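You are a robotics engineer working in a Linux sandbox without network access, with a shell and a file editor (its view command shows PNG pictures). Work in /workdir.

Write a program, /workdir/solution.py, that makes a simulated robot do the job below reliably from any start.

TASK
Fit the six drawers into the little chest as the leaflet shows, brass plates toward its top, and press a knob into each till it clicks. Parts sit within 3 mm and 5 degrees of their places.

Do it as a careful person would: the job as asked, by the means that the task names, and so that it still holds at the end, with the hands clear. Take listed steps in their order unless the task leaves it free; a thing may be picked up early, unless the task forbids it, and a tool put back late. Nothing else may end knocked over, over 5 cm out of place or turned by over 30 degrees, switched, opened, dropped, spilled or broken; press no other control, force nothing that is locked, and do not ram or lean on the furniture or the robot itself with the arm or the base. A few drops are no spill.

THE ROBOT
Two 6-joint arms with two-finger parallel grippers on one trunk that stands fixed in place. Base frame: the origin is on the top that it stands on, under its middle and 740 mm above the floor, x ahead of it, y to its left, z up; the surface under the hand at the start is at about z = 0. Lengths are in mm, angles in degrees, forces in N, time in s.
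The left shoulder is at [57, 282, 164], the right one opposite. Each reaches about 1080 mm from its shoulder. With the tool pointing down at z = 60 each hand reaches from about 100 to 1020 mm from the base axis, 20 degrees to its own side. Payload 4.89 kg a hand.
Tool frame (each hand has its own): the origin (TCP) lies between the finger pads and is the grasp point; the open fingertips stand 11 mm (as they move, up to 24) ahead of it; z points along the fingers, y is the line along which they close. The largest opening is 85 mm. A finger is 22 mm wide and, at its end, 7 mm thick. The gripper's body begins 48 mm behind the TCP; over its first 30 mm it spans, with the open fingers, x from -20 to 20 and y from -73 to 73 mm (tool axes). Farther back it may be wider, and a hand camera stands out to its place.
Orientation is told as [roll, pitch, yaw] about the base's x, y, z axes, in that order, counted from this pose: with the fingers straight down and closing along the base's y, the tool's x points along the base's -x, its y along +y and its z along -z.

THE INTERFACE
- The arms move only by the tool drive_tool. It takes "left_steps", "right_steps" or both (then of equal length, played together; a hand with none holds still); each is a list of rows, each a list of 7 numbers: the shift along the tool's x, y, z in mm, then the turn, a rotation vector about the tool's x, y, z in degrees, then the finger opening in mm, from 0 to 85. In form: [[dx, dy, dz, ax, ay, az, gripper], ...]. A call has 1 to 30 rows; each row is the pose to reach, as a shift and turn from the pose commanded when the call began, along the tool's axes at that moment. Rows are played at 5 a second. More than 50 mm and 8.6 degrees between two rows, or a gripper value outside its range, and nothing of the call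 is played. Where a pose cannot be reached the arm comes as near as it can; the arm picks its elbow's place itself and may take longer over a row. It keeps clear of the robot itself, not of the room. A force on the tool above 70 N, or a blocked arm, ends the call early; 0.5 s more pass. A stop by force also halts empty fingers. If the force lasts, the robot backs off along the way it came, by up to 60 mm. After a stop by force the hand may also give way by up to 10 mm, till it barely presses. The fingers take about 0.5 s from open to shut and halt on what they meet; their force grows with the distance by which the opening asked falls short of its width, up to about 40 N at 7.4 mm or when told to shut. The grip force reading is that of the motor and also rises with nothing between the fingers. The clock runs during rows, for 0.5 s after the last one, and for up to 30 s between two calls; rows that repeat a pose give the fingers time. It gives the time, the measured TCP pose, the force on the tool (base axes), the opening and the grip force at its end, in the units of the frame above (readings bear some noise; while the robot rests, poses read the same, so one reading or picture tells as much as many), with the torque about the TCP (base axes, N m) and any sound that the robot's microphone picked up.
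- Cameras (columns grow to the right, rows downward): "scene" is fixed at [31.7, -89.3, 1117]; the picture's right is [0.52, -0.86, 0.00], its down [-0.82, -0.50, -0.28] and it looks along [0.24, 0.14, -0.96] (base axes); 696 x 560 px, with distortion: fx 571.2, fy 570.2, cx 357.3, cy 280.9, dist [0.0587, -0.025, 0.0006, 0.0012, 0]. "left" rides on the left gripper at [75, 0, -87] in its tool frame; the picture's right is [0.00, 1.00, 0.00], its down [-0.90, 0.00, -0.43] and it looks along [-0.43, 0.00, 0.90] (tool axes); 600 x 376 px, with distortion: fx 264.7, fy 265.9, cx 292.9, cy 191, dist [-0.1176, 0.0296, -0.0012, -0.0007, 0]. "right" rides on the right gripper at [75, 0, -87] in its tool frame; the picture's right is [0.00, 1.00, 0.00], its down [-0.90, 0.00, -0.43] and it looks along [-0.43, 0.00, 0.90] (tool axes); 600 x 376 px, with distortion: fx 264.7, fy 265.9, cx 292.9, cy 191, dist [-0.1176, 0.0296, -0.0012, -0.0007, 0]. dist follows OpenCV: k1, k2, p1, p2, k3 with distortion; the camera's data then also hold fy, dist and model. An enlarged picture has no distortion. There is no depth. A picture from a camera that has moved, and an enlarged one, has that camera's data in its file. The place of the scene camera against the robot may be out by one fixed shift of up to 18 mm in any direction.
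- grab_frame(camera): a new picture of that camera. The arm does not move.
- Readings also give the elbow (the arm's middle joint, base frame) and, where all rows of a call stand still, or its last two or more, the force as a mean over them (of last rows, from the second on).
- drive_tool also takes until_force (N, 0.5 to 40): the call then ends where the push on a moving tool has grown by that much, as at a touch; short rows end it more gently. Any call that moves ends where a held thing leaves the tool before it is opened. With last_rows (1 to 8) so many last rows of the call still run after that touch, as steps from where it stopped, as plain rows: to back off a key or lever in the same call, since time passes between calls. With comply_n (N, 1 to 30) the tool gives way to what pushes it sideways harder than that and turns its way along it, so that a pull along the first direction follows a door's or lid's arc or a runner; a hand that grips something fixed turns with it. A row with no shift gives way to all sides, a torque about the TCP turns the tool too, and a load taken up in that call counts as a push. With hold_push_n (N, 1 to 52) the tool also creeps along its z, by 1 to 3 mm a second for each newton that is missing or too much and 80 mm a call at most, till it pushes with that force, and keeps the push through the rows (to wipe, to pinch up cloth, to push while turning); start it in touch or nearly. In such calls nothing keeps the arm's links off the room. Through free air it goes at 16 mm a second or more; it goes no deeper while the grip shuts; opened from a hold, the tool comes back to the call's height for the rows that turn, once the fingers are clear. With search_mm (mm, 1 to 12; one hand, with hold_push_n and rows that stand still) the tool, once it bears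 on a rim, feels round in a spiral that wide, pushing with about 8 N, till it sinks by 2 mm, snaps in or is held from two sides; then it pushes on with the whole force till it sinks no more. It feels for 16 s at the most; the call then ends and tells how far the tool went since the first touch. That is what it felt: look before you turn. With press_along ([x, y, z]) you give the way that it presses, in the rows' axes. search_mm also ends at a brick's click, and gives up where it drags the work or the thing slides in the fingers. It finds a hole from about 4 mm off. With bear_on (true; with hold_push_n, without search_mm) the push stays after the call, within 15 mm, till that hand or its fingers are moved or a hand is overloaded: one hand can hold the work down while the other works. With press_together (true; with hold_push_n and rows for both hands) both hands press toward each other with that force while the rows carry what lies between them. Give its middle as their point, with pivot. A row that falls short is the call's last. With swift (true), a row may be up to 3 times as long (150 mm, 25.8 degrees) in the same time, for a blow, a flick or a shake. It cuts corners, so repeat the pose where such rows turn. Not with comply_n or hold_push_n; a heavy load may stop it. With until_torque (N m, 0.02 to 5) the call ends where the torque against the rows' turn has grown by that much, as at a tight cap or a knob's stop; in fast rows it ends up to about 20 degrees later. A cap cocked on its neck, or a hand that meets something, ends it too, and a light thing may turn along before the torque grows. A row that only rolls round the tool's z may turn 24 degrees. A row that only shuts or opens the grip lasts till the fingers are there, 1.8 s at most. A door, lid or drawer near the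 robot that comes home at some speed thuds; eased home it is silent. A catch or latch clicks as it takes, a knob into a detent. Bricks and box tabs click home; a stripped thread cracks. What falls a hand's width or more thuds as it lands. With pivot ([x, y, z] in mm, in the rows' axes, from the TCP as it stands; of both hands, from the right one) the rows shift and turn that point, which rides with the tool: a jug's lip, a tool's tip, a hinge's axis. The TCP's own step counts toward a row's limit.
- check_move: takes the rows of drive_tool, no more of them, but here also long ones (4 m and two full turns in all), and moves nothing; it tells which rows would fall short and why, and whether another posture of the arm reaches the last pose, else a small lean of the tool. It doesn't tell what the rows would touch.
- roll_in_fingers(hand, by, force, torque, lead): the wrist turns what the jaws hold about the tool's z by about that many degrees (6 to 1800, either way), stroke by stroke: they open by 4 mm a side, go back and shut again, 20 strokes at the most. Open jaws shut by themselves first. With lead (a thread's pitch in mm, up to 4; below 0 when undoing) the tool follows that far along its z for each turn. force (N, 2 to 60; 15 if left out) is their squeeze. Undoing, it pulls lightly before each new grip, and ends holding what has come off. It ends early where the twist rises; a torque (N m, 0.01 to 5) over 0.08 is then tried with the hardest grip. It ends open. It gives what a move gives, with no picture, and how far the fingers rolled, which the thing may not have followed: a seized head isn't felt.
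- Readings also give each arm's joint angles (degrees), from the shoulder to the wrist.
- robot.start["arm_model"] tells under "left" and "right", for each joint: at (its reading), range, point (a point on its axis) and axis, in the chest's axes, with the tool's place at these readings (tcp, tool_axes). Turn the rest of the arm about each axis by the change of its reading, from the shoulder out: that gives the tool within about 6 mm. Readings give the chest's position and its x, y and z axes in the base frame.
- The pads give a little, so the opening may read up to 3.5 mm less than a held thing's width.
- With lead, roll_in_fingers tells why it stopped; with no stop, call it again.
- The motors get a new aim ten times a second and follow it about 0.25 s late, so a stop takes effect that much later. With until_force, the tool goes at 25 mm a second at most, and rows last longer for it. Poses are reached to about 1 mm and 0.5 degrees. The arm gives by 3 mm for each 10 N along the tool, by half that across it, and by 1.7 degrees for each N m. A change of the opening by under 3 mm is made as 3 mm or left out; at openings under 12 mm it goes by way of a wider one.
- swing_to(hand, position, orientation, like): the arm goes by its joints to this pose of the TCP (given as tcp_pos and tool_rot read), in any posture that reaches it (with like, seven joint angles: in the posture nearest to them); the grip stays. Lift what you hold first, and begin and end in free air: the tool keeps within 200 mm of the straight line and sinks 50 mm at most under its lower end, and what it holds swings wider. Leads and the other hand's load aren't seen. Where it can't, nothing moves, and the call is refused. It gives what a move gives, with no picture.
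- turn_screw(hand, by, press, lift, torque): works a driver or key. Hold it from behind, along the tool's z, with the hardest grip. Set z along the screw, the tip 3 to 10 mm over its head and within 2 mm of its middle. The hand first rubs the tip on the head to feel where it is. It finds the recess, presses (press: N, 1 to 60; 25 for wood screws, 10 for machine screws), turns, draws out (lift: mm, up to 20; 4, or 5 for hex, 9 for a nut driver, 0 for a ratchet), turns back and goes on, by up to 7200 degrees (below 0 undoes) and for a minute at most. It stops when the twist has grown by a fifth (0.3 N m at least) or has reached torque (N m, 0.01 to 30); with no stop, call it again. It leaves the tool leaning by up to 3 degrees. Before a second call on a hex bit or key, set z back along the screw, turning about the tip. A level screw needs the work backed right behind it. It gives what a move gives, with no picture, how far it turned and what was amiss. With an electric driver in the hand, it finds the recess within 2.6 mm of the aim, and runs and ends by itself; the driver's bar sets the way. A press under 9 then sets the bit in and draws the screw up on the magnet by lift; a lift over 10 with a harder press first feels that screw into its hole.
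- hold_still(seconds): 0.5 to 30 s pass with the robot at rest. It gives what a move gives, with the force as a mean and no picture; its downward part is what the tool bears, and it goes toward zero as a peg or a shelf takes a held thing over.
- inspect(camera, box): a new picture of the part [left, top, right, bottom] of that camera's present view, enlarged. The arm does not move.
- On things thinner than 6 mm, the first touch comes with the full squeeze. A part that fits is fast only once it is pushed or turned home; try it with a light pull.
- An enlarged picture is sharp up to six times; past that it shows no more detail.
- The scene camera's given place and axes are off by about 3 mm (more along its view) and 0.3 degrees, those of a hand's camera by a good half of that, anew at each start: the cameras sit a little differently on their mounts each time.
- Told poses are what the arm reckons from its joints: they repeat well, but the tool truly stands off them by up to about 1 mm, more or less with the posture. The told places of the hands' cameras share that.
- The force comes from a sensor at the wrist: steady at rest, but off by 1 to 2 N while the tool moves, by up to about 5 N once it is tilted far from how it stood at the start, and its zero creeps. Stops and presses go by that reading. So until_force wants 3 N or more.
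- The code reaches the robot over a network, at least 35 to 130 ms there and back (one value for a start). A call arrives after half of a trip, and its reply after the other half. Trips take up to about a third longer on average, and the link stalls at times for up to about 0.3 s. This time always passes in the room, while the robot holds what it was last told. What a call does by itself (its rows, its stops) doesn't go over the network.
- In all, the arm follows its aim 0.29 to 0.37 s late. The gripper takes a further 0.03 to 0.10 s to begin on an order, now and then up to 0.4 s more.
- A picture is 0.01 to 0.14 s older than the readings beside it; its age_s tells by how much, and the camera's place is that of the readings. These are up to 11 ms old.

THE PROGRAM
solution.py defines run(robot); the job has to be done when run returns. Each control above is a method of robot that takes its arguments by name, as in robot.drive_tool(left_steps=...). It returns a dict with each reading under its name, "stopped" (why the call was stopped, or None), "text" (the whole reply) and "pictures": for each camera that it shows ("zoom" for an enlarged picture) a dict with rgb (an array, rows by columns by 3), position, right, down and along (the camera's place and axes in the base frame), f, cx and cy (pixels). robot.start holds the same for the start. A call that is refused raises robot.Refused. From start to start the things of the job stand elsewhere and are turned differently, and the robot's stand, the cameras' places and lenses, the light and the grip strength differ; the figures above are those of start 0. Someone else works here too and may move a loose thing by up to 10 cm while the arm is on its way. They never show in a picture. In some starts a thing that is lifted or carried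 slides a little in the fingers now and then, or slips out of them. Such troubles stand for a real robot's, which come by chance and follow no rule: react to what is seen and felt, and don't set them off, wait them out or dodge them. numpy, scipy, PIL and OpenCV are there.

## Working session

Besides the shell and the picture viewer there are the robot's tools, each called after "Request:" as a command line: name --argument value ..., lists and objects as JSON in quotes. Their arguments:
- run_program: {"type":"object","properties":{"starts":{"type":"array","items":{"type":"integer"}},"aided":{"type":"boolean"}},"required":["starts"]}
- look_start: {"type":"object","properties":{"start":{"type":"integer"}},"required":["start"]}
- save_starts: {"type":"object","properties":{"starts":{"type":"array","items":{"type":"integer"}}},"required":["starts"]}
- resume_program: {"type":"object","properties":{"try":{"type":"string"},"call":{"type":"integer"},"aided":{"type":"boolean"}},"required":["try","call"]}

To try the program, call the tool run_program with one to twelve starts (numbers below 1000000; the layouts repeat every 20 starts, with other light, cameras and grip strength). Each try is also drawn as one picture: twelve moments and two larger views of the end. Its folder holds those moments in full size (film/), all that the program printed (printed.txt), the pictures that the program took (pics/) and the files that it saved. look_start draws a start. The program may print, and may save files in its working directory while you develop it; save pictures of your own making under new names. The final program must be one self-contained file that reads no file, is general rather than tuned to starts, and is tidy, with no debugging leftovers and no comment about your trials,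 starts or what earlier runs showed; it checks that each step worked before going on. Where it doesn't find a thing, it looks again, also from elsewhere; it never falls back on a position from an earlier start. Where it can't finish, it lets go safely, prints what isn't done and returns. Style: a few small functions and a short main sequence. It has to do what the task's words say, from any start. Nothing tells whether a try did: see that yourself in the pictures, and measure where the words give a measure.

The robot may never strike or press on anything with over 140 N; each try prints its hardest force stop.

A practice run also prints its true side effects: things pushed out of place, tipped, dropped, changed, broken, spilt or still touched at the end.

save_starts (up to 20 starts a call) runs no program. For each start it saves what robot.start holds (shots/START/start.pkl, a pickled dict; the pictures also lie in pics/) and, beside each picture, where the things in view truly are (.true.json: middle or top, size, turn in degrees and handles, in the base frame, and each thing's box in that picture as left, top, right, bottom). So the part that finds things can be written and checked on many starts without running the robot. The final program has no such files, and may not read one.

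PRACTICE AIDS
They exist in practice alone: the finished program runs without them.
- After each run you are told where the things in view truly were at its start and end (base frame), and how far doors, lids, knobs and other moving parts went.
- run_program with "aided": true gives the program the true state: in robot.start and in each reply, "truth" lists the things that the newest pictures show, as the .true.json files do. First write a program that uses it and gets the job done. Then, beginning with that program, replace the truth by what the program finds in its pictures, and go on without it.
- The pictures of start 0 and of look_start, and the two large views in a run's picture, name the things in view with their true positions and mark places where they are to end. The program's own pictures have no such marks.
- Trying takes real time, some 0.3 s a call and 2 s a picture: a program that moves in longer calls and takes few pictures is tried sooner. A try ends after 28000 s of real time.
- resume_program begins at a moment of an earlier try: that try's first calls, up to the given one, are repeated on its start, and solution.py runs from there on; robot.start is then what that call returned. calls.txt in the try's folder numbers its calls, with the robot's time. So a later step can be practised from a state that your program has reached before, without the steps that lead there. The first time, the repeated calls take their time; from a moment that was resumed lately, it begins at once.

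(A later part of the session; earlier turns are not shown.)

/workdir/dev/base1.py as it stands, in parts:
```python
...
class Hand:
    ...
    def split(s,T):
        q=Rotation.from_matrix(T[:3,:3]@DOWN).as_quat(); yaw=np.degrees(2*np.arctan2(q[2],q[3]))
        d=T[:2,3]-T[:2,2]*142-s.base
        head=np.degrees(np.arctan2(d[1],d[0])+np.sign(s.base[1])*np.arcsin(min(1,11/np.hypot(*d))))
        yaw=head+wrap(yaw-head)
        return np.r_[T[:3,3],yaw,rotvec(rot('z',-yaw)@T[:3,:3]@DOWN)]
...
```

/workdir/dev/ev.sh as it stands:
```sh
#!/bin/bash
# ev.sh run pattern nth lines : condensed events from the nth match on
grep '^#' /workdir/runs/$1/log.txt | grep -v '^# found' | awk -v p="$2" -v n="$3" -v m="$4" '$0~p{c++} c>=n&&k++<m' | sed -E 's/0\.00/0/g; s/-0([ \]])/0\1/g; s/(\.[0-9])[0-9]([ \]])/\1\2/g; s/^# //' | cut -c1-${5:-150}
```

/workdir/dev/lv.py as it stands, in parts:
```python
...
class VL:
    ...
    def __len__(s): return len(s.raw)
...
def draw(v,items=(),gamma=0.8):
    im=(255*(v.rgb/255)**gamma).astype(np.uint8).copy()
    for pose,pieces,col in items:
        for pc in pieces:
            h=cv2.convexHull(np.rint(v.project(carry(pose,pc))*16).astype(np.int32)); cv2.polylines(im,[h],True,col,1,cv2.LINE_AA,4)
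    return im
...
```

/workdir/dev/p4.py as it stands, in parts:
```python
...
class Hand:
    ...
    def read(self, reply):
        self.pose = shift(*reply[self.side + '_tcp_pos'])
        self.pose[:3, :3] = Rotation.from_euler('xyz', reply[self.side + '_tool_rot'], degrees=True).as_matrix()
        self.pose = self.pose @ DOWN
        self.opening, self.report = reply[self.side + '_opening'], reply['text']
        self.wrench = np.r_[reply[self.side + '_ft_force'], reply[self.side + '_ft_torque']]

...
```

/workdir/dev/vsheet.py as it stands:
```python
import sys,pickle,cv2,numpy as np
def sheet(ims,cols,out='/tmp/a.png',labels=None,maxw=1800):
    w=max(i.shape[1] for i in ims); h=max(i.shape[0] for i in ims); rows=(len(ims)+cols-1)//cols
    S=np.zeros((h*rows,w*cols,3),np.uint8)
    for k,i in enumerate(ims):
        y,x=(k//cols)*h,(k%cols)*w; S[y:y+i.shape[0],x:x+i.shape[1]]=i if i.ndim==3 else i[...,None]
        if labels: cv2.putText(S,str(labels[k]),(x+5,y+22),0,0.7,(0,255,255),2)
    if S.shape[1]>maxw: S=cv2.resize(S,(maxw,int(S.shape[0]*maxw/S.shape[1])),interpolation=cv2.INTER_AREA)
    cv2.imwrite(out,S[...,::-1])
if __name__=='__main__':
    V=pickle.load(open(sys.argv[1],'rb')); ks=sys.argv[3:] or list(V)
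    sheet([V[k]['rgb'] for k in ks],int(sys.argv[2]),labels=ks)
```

```bash
cd /workdir; dev/ev.sh 015_start142 "DROPPED" 2 100 150 | grep -v '^hover\|^hole'; python3 dev/lv.py 015_start146 3 95 96 97
```

```text
DROPPED at <[278.4 3.1 149.0] yaw 57 tilt 5>v  v70
SETBACK knob dropped v70
examine knob [488.7 34.8 30.0] 2 <[484.8 34.1 24.6] tilt 93 to 162 xz -0.99> 0.79 v76
examine knob [488.7 34.8 30.0] 3 <[484.8 34.1 24.7] tilt 93 to 162 xz -1.00> 0.81 v77
plan knob right 20 0 0 <[215.5 -195.5 57.1] yaw 30 tilt 0> <[275.5 14.5 126.1] yaw 59 tilt 0> <[275.5 14.5 109.8 0 0 29.4]> v77
load knob [0.07 -0.08 1.5 0 0 0] 0.72 0 5 v79
peck 6.7 [0.35 -0.17 -6.7 0.10 -0.20 0.08] v79
searched 0.63 [0.78 -1.8 -0.63 -0.10 -0.40 -0.33] v79
pressed True [0.58 -1.4 5.4 -0.10 -0.70 -0.33] v79
plan knob right 20 0 0 <[215.5 -125.5 57.1] yaw 30 tilt 0> <[222.1 14.8 126.1] yaw 59 tilt 0> <[222.1 14.8 109.8 0 0 29.5]> v79
DROPPED at <[215.2 -125.2 112.3] yaw 30 tilt 0>  v80
SETBACK knob dropped v80
examine knob [216.4 -28.4 105.0] 2 None 0 v86
examine knob [216.4 -28.4 105.0] 3 None 0 v87
examine knob [197.5 -93.2 30.0] 2 <[196.7 -95.7 22.4] yaw 0 tilt 2>v 0.71 v89
examine knob [197.5 -93.2 30.0] 3 <[196.8 -95.7 22.6] yaw 1 tilt 2>v 0.72 v90
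examine knob [197.5 -93.2 30.0] 4 <[196.9 -95.5 22.9] yaw 1 tilt 1>v 0.77 v91
examine knob [489.1 34.9 30.0] 2 <[484.7 34.2 25.0] tilt 93 to 162 xz 0.99> 0.78 v93
examine knob [489.1 34.9 30.0] 3 <[484.7 34.2 25.1] tilt 93 to 162 xz 1.00> 0.81 v94
plan knob right 20 135.0 10 <[203.4 -103.8 39.0] yaw -232 tilt 45>v <[367.2 -229.5 35.2] yaw -30 tilt 45>v <[353.2 -221.4 24.7] tilt 90 to 150 xz -0.8
load knob [-0.21 -0.11 0.45 -0 0 0] 0.85 0 5 v96
examine knob [353.4 -221.6 28.7] 2 <[352.6 -221.5 25.9] tilt 90 to 151 xz -0.99> 0.77 v98
examine knob [353.4 -221.6 28.7] 3 <[352.7 -221.5 25.9] tilt 90 to 151 xz 1.00> 0.75 v99
plan knob right 20 -40.0 10 <[342.3 -215.7 41.1] yaw -209 tilt 50>v <[214.4 1.7 121.7] yaw 59 tilt 40>v <[222.1 14.8 109.8 0 0 59.5]> v99
load knob [-0.01 -0.37 2.0 -0 -0 0] 0.71 0 5 v101
peck 2.4 [-1.5 -0.20 -1.9 0.26 -0.20 -0.17] v101
seen knob [1.0 -0.98 2.4 0.56 -0.16 0] 0.92 v102
PUSHED True True -2.1 v102
plan knob left 20 90.0 10 <[480.9 35.4 43.9] yaw -18 tilt 0> <[389.6 266.6 43.6] yaw -90 tilt 0> <[389.6 262.6 24.8] tilt 90 to 90 xz -1.00> v102
load knob [-1.1 0.32 -0.25 0 0 0] 0.89 0 5 v104
examine knob [390.0 262.5 25.7] 2 <[390.0 262.5 25.2] tilt 92 to 91 xz 0.98> 0.75 v106
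examine knob [390.0 262.5 25.7] 3 <[389.8 262.5 25.4] tilt 91 to 92 xz 0.99> 0.77 v107
plan knob left 20 -40.0 10 <[389.5 274.4 40.6] yaw -268 tilt 50>v <[262.5 82.7 121.7] yaw -31 tilt 40>v <[275.5 74.9 109.8 0 0 -30.9]> v107
SETBACK knob a part is not where it was v108
examine knob [348.3 231.3 30.0] 2 <[348.0 234.3 24.9] tilt 94 to 15 xz 1.00> 0.74 v114
examine knob [348.3 231.3 30.0] 3 <[347.9 234.3 25.0] tilt 94 to 15 xz 1.00> 0.73 v115
plan knob left 20 -40.0 10 <[359.3 237.4 40.2] yaw 15 tilt 50>v <[262.5 82.7 121.7] yaw -31 tilt 40>v <[275.5 74.9 109.8 0 0 -30.9]> v115
load knob [0.04 -0.24 1.1 -0 -0 -0] 0.76 0 5 v117
peck 7.1 [-4.6 -0.18 -5.4 0.24 0 0.16] v117
searched 0.62 [-1.4 -0.13 0.37 1.4 0.10 1.7] v117
seen knob [-0.62 -0.93 1.8 0.14 -0.22 0] 0.80 v118
PUSHED True True -1.6 v118
plan knob left 20 5.0 0 <[216.3 273.8 57.1] yaw -30 tilt 5>v <[223.8 74.6 126.1] yaw -31 tilt 5>v <[222.5 75.4 109.8 0 0 -0.57]> v118
DROPPED at <[215.4 273.8 97.3] yaw -30 tilt 5>v  v119
SETBACK knob dropped v119
examine knob [231.5 300.8 30.0] 2 <[229.4 301.9 34.2] yaw -183 tilt 1> 0.75 v146
examine knob [231.5 300.8 30.0] 3 <[229.3 302.0 34.2] yaw 2 tilt 0> 0.76 v147
plan knob left 20 135.0 10 <[223.2 293.4 50.4] yaw 55 tilt 45>v <[363.6 411.8 35.2] yaw 60 tilt 45>v <[355.5 397.8 24.7] tilt 90 to -120 xz 0.87> v147
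load knob [-0.52 -0.21 0.59 -0 0 0] 0.84 0 5 v149
examine knob [356.0 397.8 27.9] 2 <[363.1 395.9 28.3] tilt 96 to -31 xz 0.99> 0.44 v151
examine knob [356.0 397.8 27.9] 3 <[357.8 395.2 24.9] tilt 90 to -121 xz 0.99> 0.73 v152
plan knob left 20 15.0 0 <[218.7 342.4 56.6] yaw -30 tilt 15>v <[226.2 73.2 125.6] yaw -31 tilt 15>v <[222.5 75.4 109.8 0 0 -0.57]> v152
load knob [-0.46 -0.32 1.7 -0 0 -0] 0.84 0 5 v154
peck 7.1 [1.2 -0.04 -7.0 -0.01 -0 0.03] v154
searched 0.99 [-0.56 1.8 -1.2 0.74 0.60 0.22] v154
pressed True [-1.3 1.6 1.5 0.74 0.50 0.22] v154
plan knob left 20 -30.0 10 <[350.5 382.9 37.8] yaw -121 tilt 60>v <[265.7 139.1 124.1] yaw -31 tilt 30>v <[276.7 132.4 109.8 0 0 -31.3]> v154
load knob [0.12 -0.45 0.12 0 0 0] 0.84 0 5 v156
peck 1.3 [-1.3 0.15 -0.78 -0.06 -0.10 0.25] v156
seen knob [-0.07 0.54 1.5 -0.36 -0.40 0] 0.78 v157
PUSHED True True -1.3 v157
plan knob left 20 20.0 0 <[220.5 414.5 56.2] yaw 0 tilt 20>v <[228.9 130.2 125.2] yaw -31 tilt 20>v <[224.1 133.1 109.8 0 0 -30.5]> v157
DROPPED at <[233.8 239.0 137.3] yaw -18 tilt 20>v  v158
SETBACK knob dropped v158
examine knob [302.5 336.0 30.0] 2 <[303.1 337.9 24.8] tilt 91 to -157 xz -0.99> 0.70 v164
examine knob [302.5 336.0 30.0] 3 <[302.9 337.8 25.1] tilt 91 to -157 xz 0.99> 0.72 v165
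examine knob [302.5 336.0 30.0] 4 <[302.9 337.7 25.2] tilt 90 to -157 xz -1.00> 0.67 v166
plan knob left 20 90.0 10 <[299.2 336.1 44.1] yaw 23 tilt 0> <[353.5 334.3 43.6] yaw 60 tilt 0> <[355.5 337.8 24.8] tilt 90 to -120 xz -1.00> v166
load knob [-0.58 -0.12 -0.26 -0 0 -0] 0.85 0 5 v168
examine knob [355.8 338.0 24.9] 2 <[355.6 342.3 28.9] tilt 83 to 128 xz 0.99> 0.45 v170
examine knob [355.8 338.0 24.9] 3 <[355.6 337.7 24.9] tilt 92 to -120 xz -1.00> 0.71 v171
examine knob [355.8 338.0 24.9] 4 <[355.5 337.7 24.9] tilt 92 to -120 xz 0.99> 0.70 v172
plan knob left 20 -40.0 10 <[349.5 327.4 40.1] yaw -120 tilt 50>v <[208.9 133.2 121.7] yaw -1 tilt 40>v <[224.1 133.1 109.8 0 0 -0.53]> v172
load knob [-0.07 -0.46 -0 0 0 -0] 0.81 0 5 v174
peck 7.9 [-4.8 0.03 -6.3 0.27 -0.30 0.20] v174
searched -0.71 [-5.1 0.90 5.2 -1.7 -1.4 -2.1] v174
seen knob [0.03 -0.31 0.87 0.01 -0.04 0] 0.32 v175
```

View /tmp/a.png

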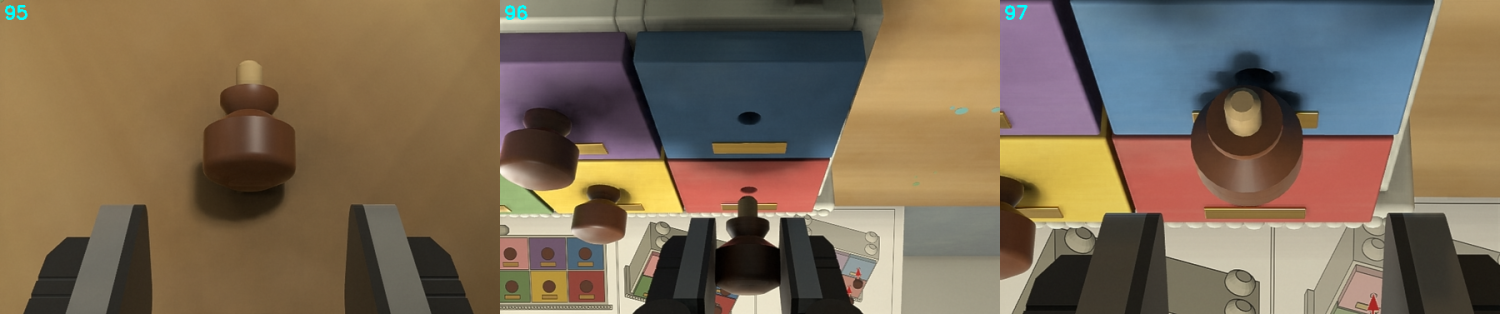

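```bash
cd /workdir; grep -n "SETBACK knob a part slipped" runs/015_start143/log.txt; awk '/SETBACK knob a part slipped/{print NR}' runs/015_start143/log.txt | head -1 | xargs -I{} sh -c 'sed -n "$(({}-14)),$(({}+8))p" runs/015_start143/log.txt | cut -c1-260'; python3 dev/lv.py 015_start143 4 130 131 132 133 134 135 136 140 141 142 169 170
```

```text
459:# SETBACK knob a part slipped out of the fingers v130
  l 924.8 <[312.7 122.4 122.2] yaw -1 tilt 41>v err [-0.10 0.10 0.00] F [2.3 -0.40 0.10] o 26.0 
  l 926.1 <[275.2 122.5 160.5] yaw -1 tilt 40>v err [-1.6 -0.68 -3.4] F [2.7 -1.5 0.20] o 26.0 
# seen knob [0.18 -0.27 1.9 -0.02 -0.10 -0.00] 0.19 v127
  l 929.4 <[316.4 121.6 205.5] yaw 17 tilt 0> err [0.49 0.54 0.11] F [-0.10 -1.6 0.40] o 84.8 
  l 934.2 <[330.3 133.5 205.2] yaw -113 tilt 0> err [0.02 0.06 -0.19] F [-0.90 -2.6 0.70] o 84.8 
# examine knob [326.0 123.9 112.3] 2 <[273.2 122.9 109.1 -0.84 1.9 2.4]> 0.78 v129
# plan knob left 20 0.00 0 <[273.2 122.9 125.5] yaw 0 tilt 0> <[326.0 125.1 126.2] yaw -30 tilt 0> <[326.0 125.1 109.8 0.00 0.00 -30.0]> v129
  l 941.6 <[273.0 122.6 175.2] yaw 0 tilt 0> err [-0.25 -0.27 -0.28] F [-0.20 -1.4 1.2] o 31.5 
# hover knob [0.72 0.06 0.46 0.00 -0.05 -0.10] 0.96 v130
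  l 942.9 <[274.2 122.9 158.1] yaw 0 tilt 0> err [0.23 -0.02 0.16] F [0.20 -1.9 1.0] o 31.5 
  l 945.4 <[274.0 122.9 126.0] yaw 0 tilt 0> err [0.03 -0.02 0.06] F [0.40 -1.6 1.4] o 31.5 feel 
  l 946.5 <[274.0 123.1 126.1] yaw 0 tilt 0> err [0.02 0.18 0.15] F [0.30 0.50 1.4] o 19.5 
  l 947.6 <[274.2 123.1 140.7] yaw 0 tilt 0> err [0.23 0.18 -0.24] F [0.00 -1.2 0.20] o 19.5 
  l 949.8 <[340.5 116.7 152.4] yaw -30 tilt 0> err [0.60 -0.36 0.17] F [0.10 -1.5 1.4] o 0.0 ['stopped in row 8 (left hand): the held thing left the tool; the commanded pose is now the measured one']
# SETBACK knob a part slipped out of the fingers v130
  l 950.9 <[340.4 116.7 152.6] yaw -30 tilt 0> err [-0.10 0.00 0.20] F [-0.40 -1.2 1.3] o 8.0 
  l 952.0 <[340.4 116.7 192.5] yaw -30 tilt 0> err [0.03 0.06 -0.10] F [0.60 -1.5 -0.10] o 8.0 
  l 956.2 <[415.8 695.0 319.3] yaw 0 tilt 0> err [-0.20 0.00 -0.70] F [0.20 -2.2 0.40] o 85.2 
  r 959.6 <[384.3 -279.7 420.4] yaw 0 tilt 10>v err [-0.70 0.30 0.40] F [0.10 -0.50 -1.1] o 85.2 
  r 963.2 <[416.3 -695.2 319.9] yaw 0 tilt 0> err [0.30 -0.20 -0.10] F [-0.90 0.40 -0.20] o 85.2 
  l 966.4 <[385.9 330.0 419.5] yaw 0 tilt 10>v err [0.90 0.00 -0.50] F [-0.80 -1.3 0.80] o 85.2 
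  l 969.8 <[270.6 143.9 198.2] yaw 14 tilt 0> err [-0.12 -0.08 0.12] F [0.10 -1.5 1.2] o 85.2 
  l 974.8 <[285.9 156.0 198.5] yaw -116 tilt 0> err [0.18 0.42 0.42] F [0.10 -1.3 1.1] o 85.2 
```

View /tmp/a.png

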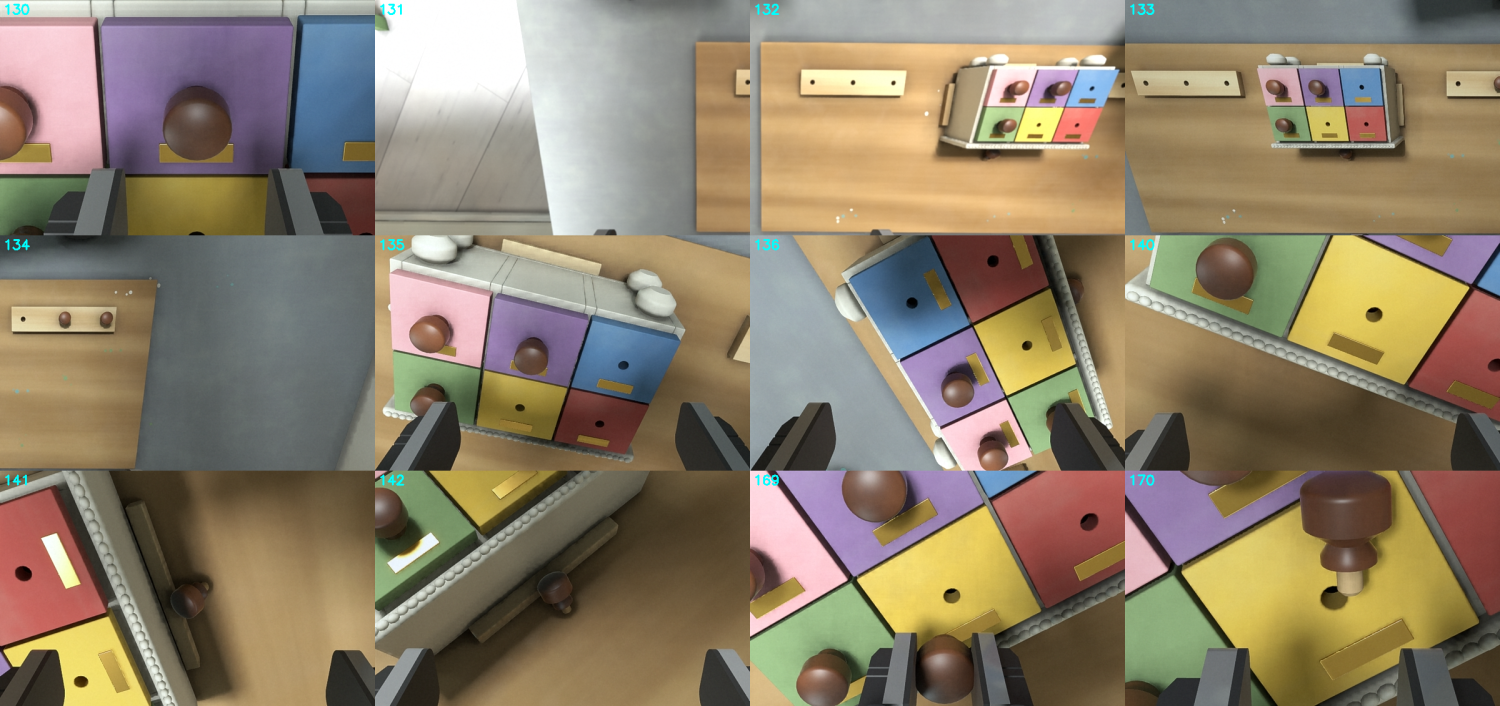

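```bash
cd /workdir; cat dev/lv.py; python3 dev/lv.py 015_start141 4 145 146 147 148 149 150 151 152 153 154 155 159
```

```text
import pickle,sys,time,os
sys.path.insert(0,'/workdir/dev')
from vsheet import sheet
for f in('p1','p2','p3','p4','p5'): exec(open(f'/workdir/dev/{f}.py').read())
src=open('/workdir/dev/hooks.py').read(); exec(src[src.index('def fmt'):src.index('def note(')])
def note(*a): print('#',*map(fmt,a))
np.set_printoptions(precision=2,suppress=True,linewidth=200)
class VL:
    def __init__(s,run):
        import glob
        s.raw=pickle.load(open(glob.glob(f'/workdir/runs/{run}*/views.pkl')[0] if '_' in run else sorted(glob.glob(f'/workdir/runs/*_start{run}/views.pkl'))[-1],'rb'))
        s.cast={p['side']:p['cast'] for p in s.raw}
    def __len__(s): return len(s.raw)
    def __getitem__(s,k):
        if isinstance(k,slice): return [s[i] for i in range(*k.indices(len(s)))]
        p=s.raw[k]; v=View(np.float32(cv2.imdecode(p['jpg'],1)),p['camera'],p['focal'],p['centre'],s.cast[p['side']] if k<4 else p['cast'],p['blockers']); v.p=p; return v
def draw(v,items=(),gamma=0.8):
    im=(255*(v.rgb/255)**gamma).astype(np.uint8).copy()
    for pose,pieces,col in items:
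        for pc in pieces:
            h=cv2.convexHull(np.rint(v.project(carry(pose,pc))*16).astype(np.int32)); cv2.polylines(im,[h],True,col,1,cv2.LINE_AA,4)
    return im
if __name__=='__main__' and len(sys.argv)>2:
    V=VL(sys.argv[1]); ks=[int(k) for k in sys.argv[3:]]
    sheet([draw(V[k],gamma=1) for k in ks],int(sys.argv[2]),labels=ks,maxw=1500)
```

View /tmp/a.png

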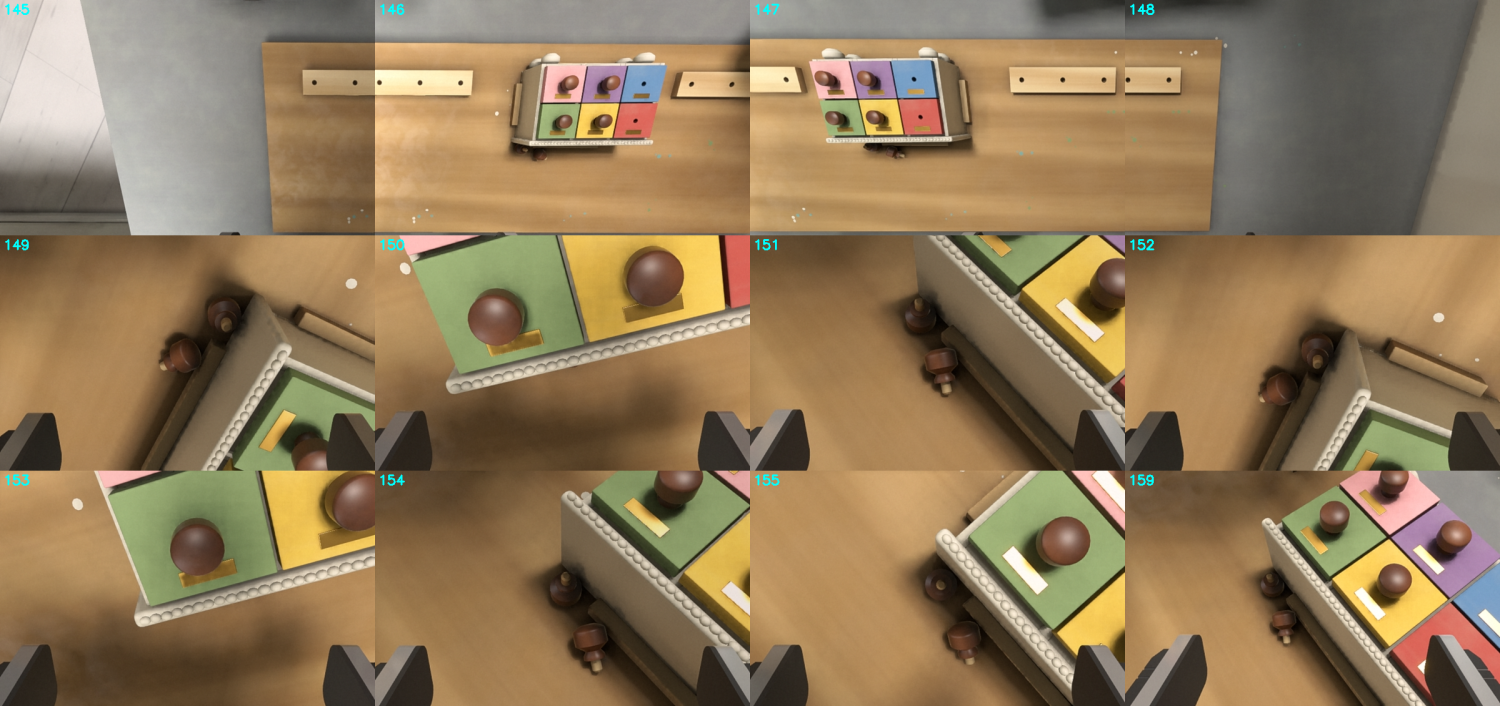

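```bash
cd /workdir; cat > /tmp/t1.py <<'E'
exec(open('/workdir/dev/lv.py').read().replace("__main__","x"))
ims=[];labs=[]
for run,ks in (('015_start141',(149,151,152,154)),('015_start143',(141,142,184,185))):
    V=VL(run)
    for k in ks:
        v=V[k]; ims.append(draw(v,gamma=0.6)); labs.append(k)
    for k in ks:
        v=V[k]; s=v.shares; ims.append(np.uint8(255*np.clip(np.stack([s['knob'],s['wood'],s['red']+s['pink']+s['purple']],-1),0,1))); labs.append(k)
sheet(ims,4,labels=labs,maxw=1500)
E
python3 /tmp/t1.py
```

```text
(no output)
```

View /tmp/a.png

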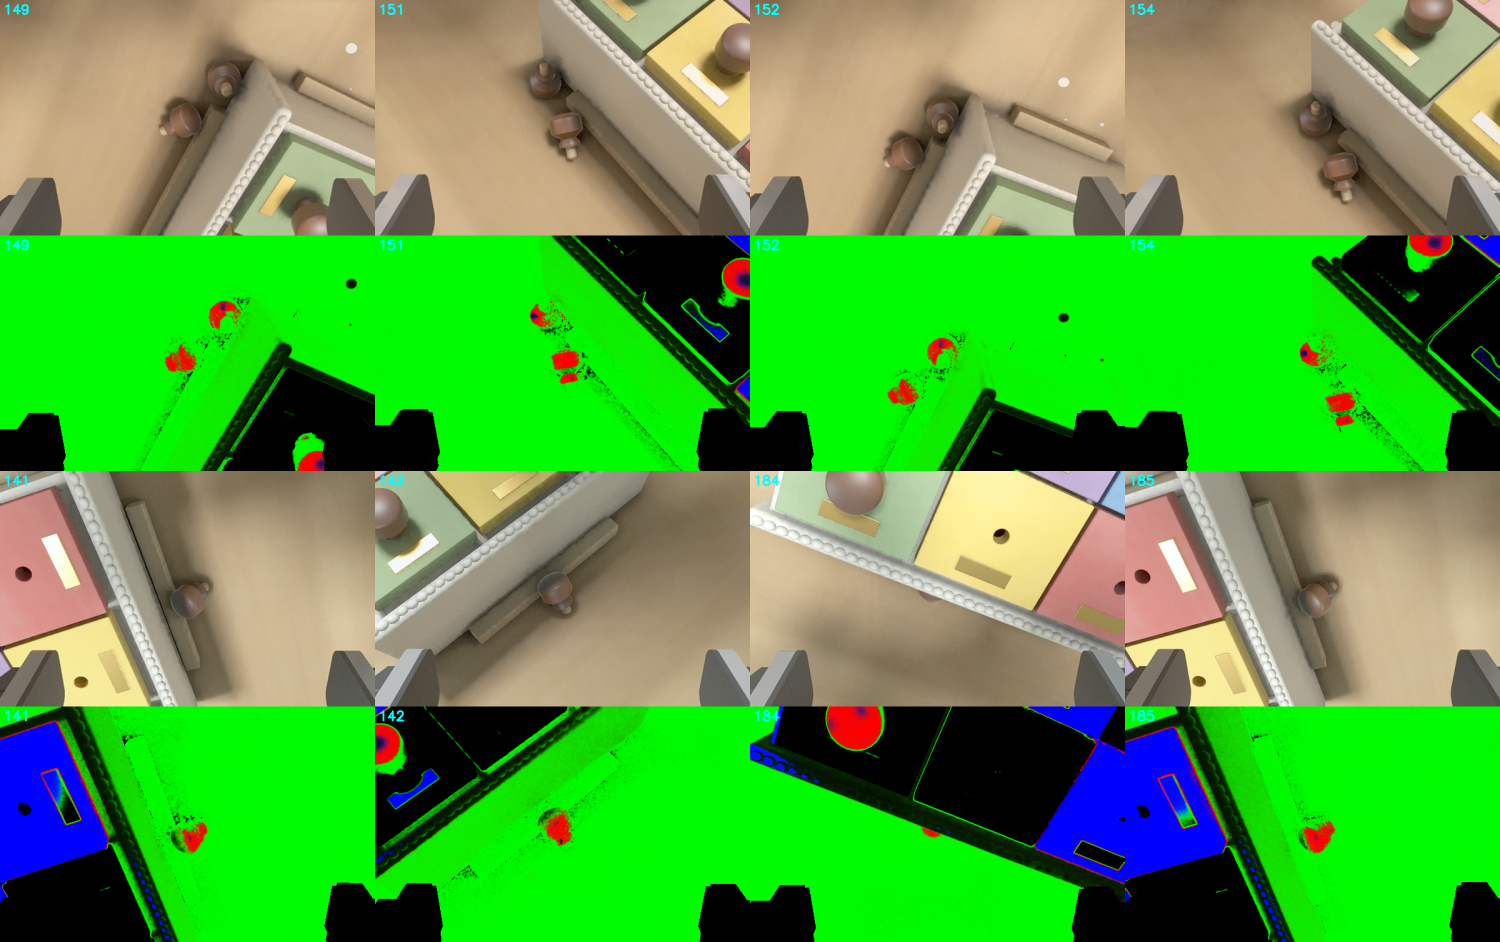

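```bash
cd /workdir; cat > /tmp/t2.py <<'E'
import glob,re,collections
st=collections.defaultdict(list)
for f in sorted(glob.glob('runs/01[345]_start*/log.txt')):
    L=open(f).read().split('\n'); lean=None; rec=None
    for l in L:
        if l.startswith('# plan knob'): lean=float(l.split()[5]); rec=None
        if l.startswith('# peck') and rec is None:
            rec=[f[5:17],float(l.split()[2]),None,None]; st[abs(lean)>=22].append(rec)
        if l.startswith('# searched') and rec: rec[2]=l[11:]
        if l.startswith(('# seen knob','# pressed')) and rec and rec[3] is None: rec[3]=l[2:]
for k,v in st.items():
    print(k,len(v),'direct',sum(r[1]<4.5 for r in v))
print([r for r in st[False] if r[3] is None or 'pressed True' not in r[3]].__len__())
for r in st[False]:
    if r[3] is None or 'pressed True' not in r[3]: print(r)
print()
for r in st[True]: print(r)
E
python3 /tmp/t2.py | cut -c1-170
```

```text
False 135 direct 67
True 51 direct 20
13
['013_start120', 6.7, None, None]
['013_start120', 6.0, None, None]
['013_start121', 7.1, None, None]
['013_start121', 8.0, None, None]
['013_start122', 7.2, None, None]
['013_start122', 7.6, None, None]
['013_start123', 0.99, None, 'pressed False [-1.8 0.01 3.7 0.20 -0.70 0.03] v130']
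['013_start125', 7.8, None, None]
['013_start127', -3.0, None, 'pressed False [-3.0 0.35 8.5 0.10 -0.70 0.17] v151']
['015_start141', 8.5, '-0.50 [-0.34 0.15 0.50 -0.10 -0.30 -0.03] v142', 'pressed False [-1.2 -0.16 4.3 -0.20 -0.30 -0.03] v142']
['015_start143', 8.9, '0.79 [-0.30 -0.25 -0.82 0.11 0.20 -0.13] v123', 'pressed False [-1.1 -0.08 0.52 0.01 -0.10 -0.13] v123']
['015_start143', 13.7, '7.1 [3.7 0.52 -6.8 -0.30 0.00 -0.01] v169', 'pressed False [3.1 0.12 -0.59 0.00 -0.10 -0.01] v169']
['015_start144', 1.7, None, 'pressed False [-1.5 0.04 1.2 0.10 -0.00 -0.00] v92']

['013_start122', 8.1, None, None]
['013_start122', 7.0, None, None]
['013_start122', 7.5, None, None]
['013_start122', 7.1, None, None]
['013_start122', 6.8, None, 'seen knob [-0.75 -0.15 1.8 0.53 -0.24 0.00] 0.90 v197']
['013_start124', 8.1, None, None]
['013_start124', 8.0, None, None]
['013_start124', 1.7, None, 'seen knob [-1.00 -1.4 1.4 -0.41 -0.47 0.00] 0.73 v144']
['013_start125', 1.9, None, 'seen knob [0.79 -1.4 1.2 0.50 -0.34 -0.00] 0.87 v89']
['013_start127', 6.7, None, None]
['013_start127', 1.7, None, 'seen knob [0.18 -0.20 2.6 0.50 -0.17 0.00] 0.93 v98']
['013_start127', 7.8, None, 'seen knob [-0.27 0.29 0.74 0.43 0.03 0.00] 0.74 v124']
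['014_start128', 6.6, '-0.49 [0.10 0.75 0.55 -0.00 -1.6 -0.12] v86', None]
['014_start128', 7.8, '-0.36 [3.1 0.22 -2.2 -0.63 -0.30 -0.63] v104', 'seen knob [-0.59 0.21 -1.8 -0.19 -0.10 0.00] 0.47 v105']
['014_start129', 7.0, '0.66 [-1.2 -2.8 0.15 0.50 -0.85 2.8] v76', 'seen knob [0.90 -2.7 2.5 0.29 -0.49 -0.00] 0.83 v77']
['014_start129', 2.0, None, 'seen knob [-0.86 -0.08 1.6 -0.10 -0.21 0.00] 0.83 v90']
['014_start131', 2.5, None, 'seen knob [-0.25 -0.55 1.6 0.38 -0.34 0.00] 0.83 v97']
['014_start131', 7.0, '-1.9 [-2.1 -3.7 3.8 0.46 -1.5 0.63] v111', 'seen knob [-0.08 -0.42 2.4 0.07 -0.04 -0.00] 0.25 v112']
['014_start131', 0.81, None, 'seen knob [-1.3 -0.96 0.47 0.16 -0.09 -0.00] 0.83 v124']
['014_start132', 8.6, '0.75 [0.04 0.12 -0.95 0.09 -1.5 0.12] v71', None]
['014_start133', 8.4, '0.74 [1.0 -3.1 -1.8 -2.7 -1.4 -3.1] v76', 'seen knob [1.4 -1.3 2.0 0.42 -0.15 0.00] 0.86 v77']
['014_start133', 7.5, '0.19 [-0.31 0.24 0.01 0.08 -0.90 -0.02] v92', None]
['014_start133', 7.8, '-0.24 [-5.2 1.2 4.7 -0.94 -3.1 -1.1] v118', 'seen knob [-0.63 -0.45 1.5 -0.24 -0.64 0.00] 0.70 v119']
['014_start134', 7.3, '1.2 [1.8 0.99 -3.1 -1.1 -2.7 -0.95] v87', 'seen knob [-0.29 1.1 1.5 -0.32 -0.45 -0.00] 0.82 v88']
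['014_start136', 2.4, None, 'seen knob [-0.26 -0.70 2.1 -0.14 -0.49 -0.00] 0.81 v68']
['014_start136', 6.6, '0.04 [0.33 2.0 -0.33 1.8 -0.80 2.4] v90', 'seen knob [-0.16 1.6 0.99 -0.21 -0.54 -0.00] 0.80 v91']
['014_start137', 8.1, '0.47 [1.1 -0.46 -1.5 -0.21 -1.6 -0.12] v76', None]
['014_start138', 7.2, '0.31 [-1.9 -2.6 0.96 -0.72 0.09 1.1] v74', 'seen knob [-1.7 -1.8 0.95 -0.36 -0.10 -0.00] 0.85 v75']
['014_start139', 8.3, '0.27 [0.74 0.53 -0.98 0.15 -1.5 -0.17] v67', None]
['014_start139', -1.1, None, 'seen knob [0.11 0.19 -1.2 -0.05 0.07 -0.00] 0.15 v79']
['014_start139', 1.0, None, 'seen knob [-0.40 0.31 1.3 -0.28 0.01 -0.00] 0.75 v85']
['014_start139', 9.8, '2.2 [0.21 0.11 -3.1 -0.42 -1.6 -0.72] v104', 'seen knob [-0.46 -0.31 2.5 0.19 -0.50 0.00] 0.84 v105']
['014_start139', 2.0, None, 'seen knob [-0.48 -1.4 0.90 -0.08 0.04 -0.00] 0.91 v134']
['015_start140', 1.3, None, 'seen knob [-0.55 -0.34 1.5 0.07 -0.15 0.00] 0.83 v97']
['015_start141', 8.4, '0.75 [0.20 -2.5 -1.2 -1.8 -0.59 -0.56] v137', 'seen knob [0.32 -1.8 2.3 0.03 -0.48 -0.00] 0.82 v138']
['015_start142', 2.4, None, 'seen knob [1.0 -0.98 2.4 0.56 -0.16 0.00] 0.92 v102']
['015_start142', 7.1, '0.62 [-1.4 -0.13 0.37 1.4 0.10 1.7] v117', 'seen knob [-0.62 -0.93 1.8 0.14 -0.22 0.00] 0.80 v118']
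['015_start142', 1.3, None, 'seen knob [-0.07 0.54 1.5 -0.36 -0.40 0.00] 0.78 v157']
['015_start142', 7.9, '-0.71 [-5.1 0.90 5.2 -1.7 -1.4 -2.1] v174', 'seen knob [0.03 -0.31 0.87 0.01 -0.04 0.00] 0.32 v175']
['015_start143', 1.9, None, 'seen knob [-0.12 -0.64 2.2 0.33 -0.46 -0.00] 0.86 v116']
['015_start143', 7.7, '1.3 [-2.3 -1.8 0.20 0.91 -0.70 0.83] v126', 'seen knob [0.18 -0.27 1.9 -0.02 -0.10 -0.00] 0.19 v127']
['015_start144', 2.2, None, 'seen knob [-1.2 -1.9 1.2 -0.05 -0.50 -0.00] 0.85 v96']
['015_start145', 1.4, None, 'seen knob [-0.79 0.32 2.2 0.29 -0.14 -0.00] 0.92 v66']
['015_start146', 7.8, '0.14 [1.7 2.9 -1.6 -0.51 -0.50 -0.60] v96', 'seen knob [0.45 -0.75 0.84 0.16 -0.26 0.00] 0.51 v97']
['015_start147', 1.7, None, 'seen knob [-0.55 0.08 1.0 -0.30 -0.25 0.00] 0.83 v104']
['015_start148', 2.2, None, 'seen knob [-0.33 -0.66 1.7 0.43 -0.41 0.00] 0.85 v96']
['015_start148', 1.9, None, 'seen knob [0.44 0.61 1.3 -0.09 -0.14 -0.00] 0.73 v107']
['015_start150', 7.7, '-0.94 [-1.3 -0.57 2.3 -0.10 -0.90 0.11] v97', None]
['015_start152', 1.8, None, 'seen knob [-0.46 0.40 1.1 -0.35 -0.43 0.00] 0.89 v97']
['015_start157', 7.5, '0.51 [-1.5 -0.12 0.44 -0.24 -1.6 -0.06] v108', 'seen knob [0.45 0.00 1.0 0.18 0.15 -0.00] 0.73 v109']
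['015_start157', 6.2, '1.2 [-2.5 -2.4 0.58 0.46 0.19 1.6] v125', 'seen knob [-0.76 -1.2 1.3 -0.20 -0.36 0.00] 0.81 v126']
```

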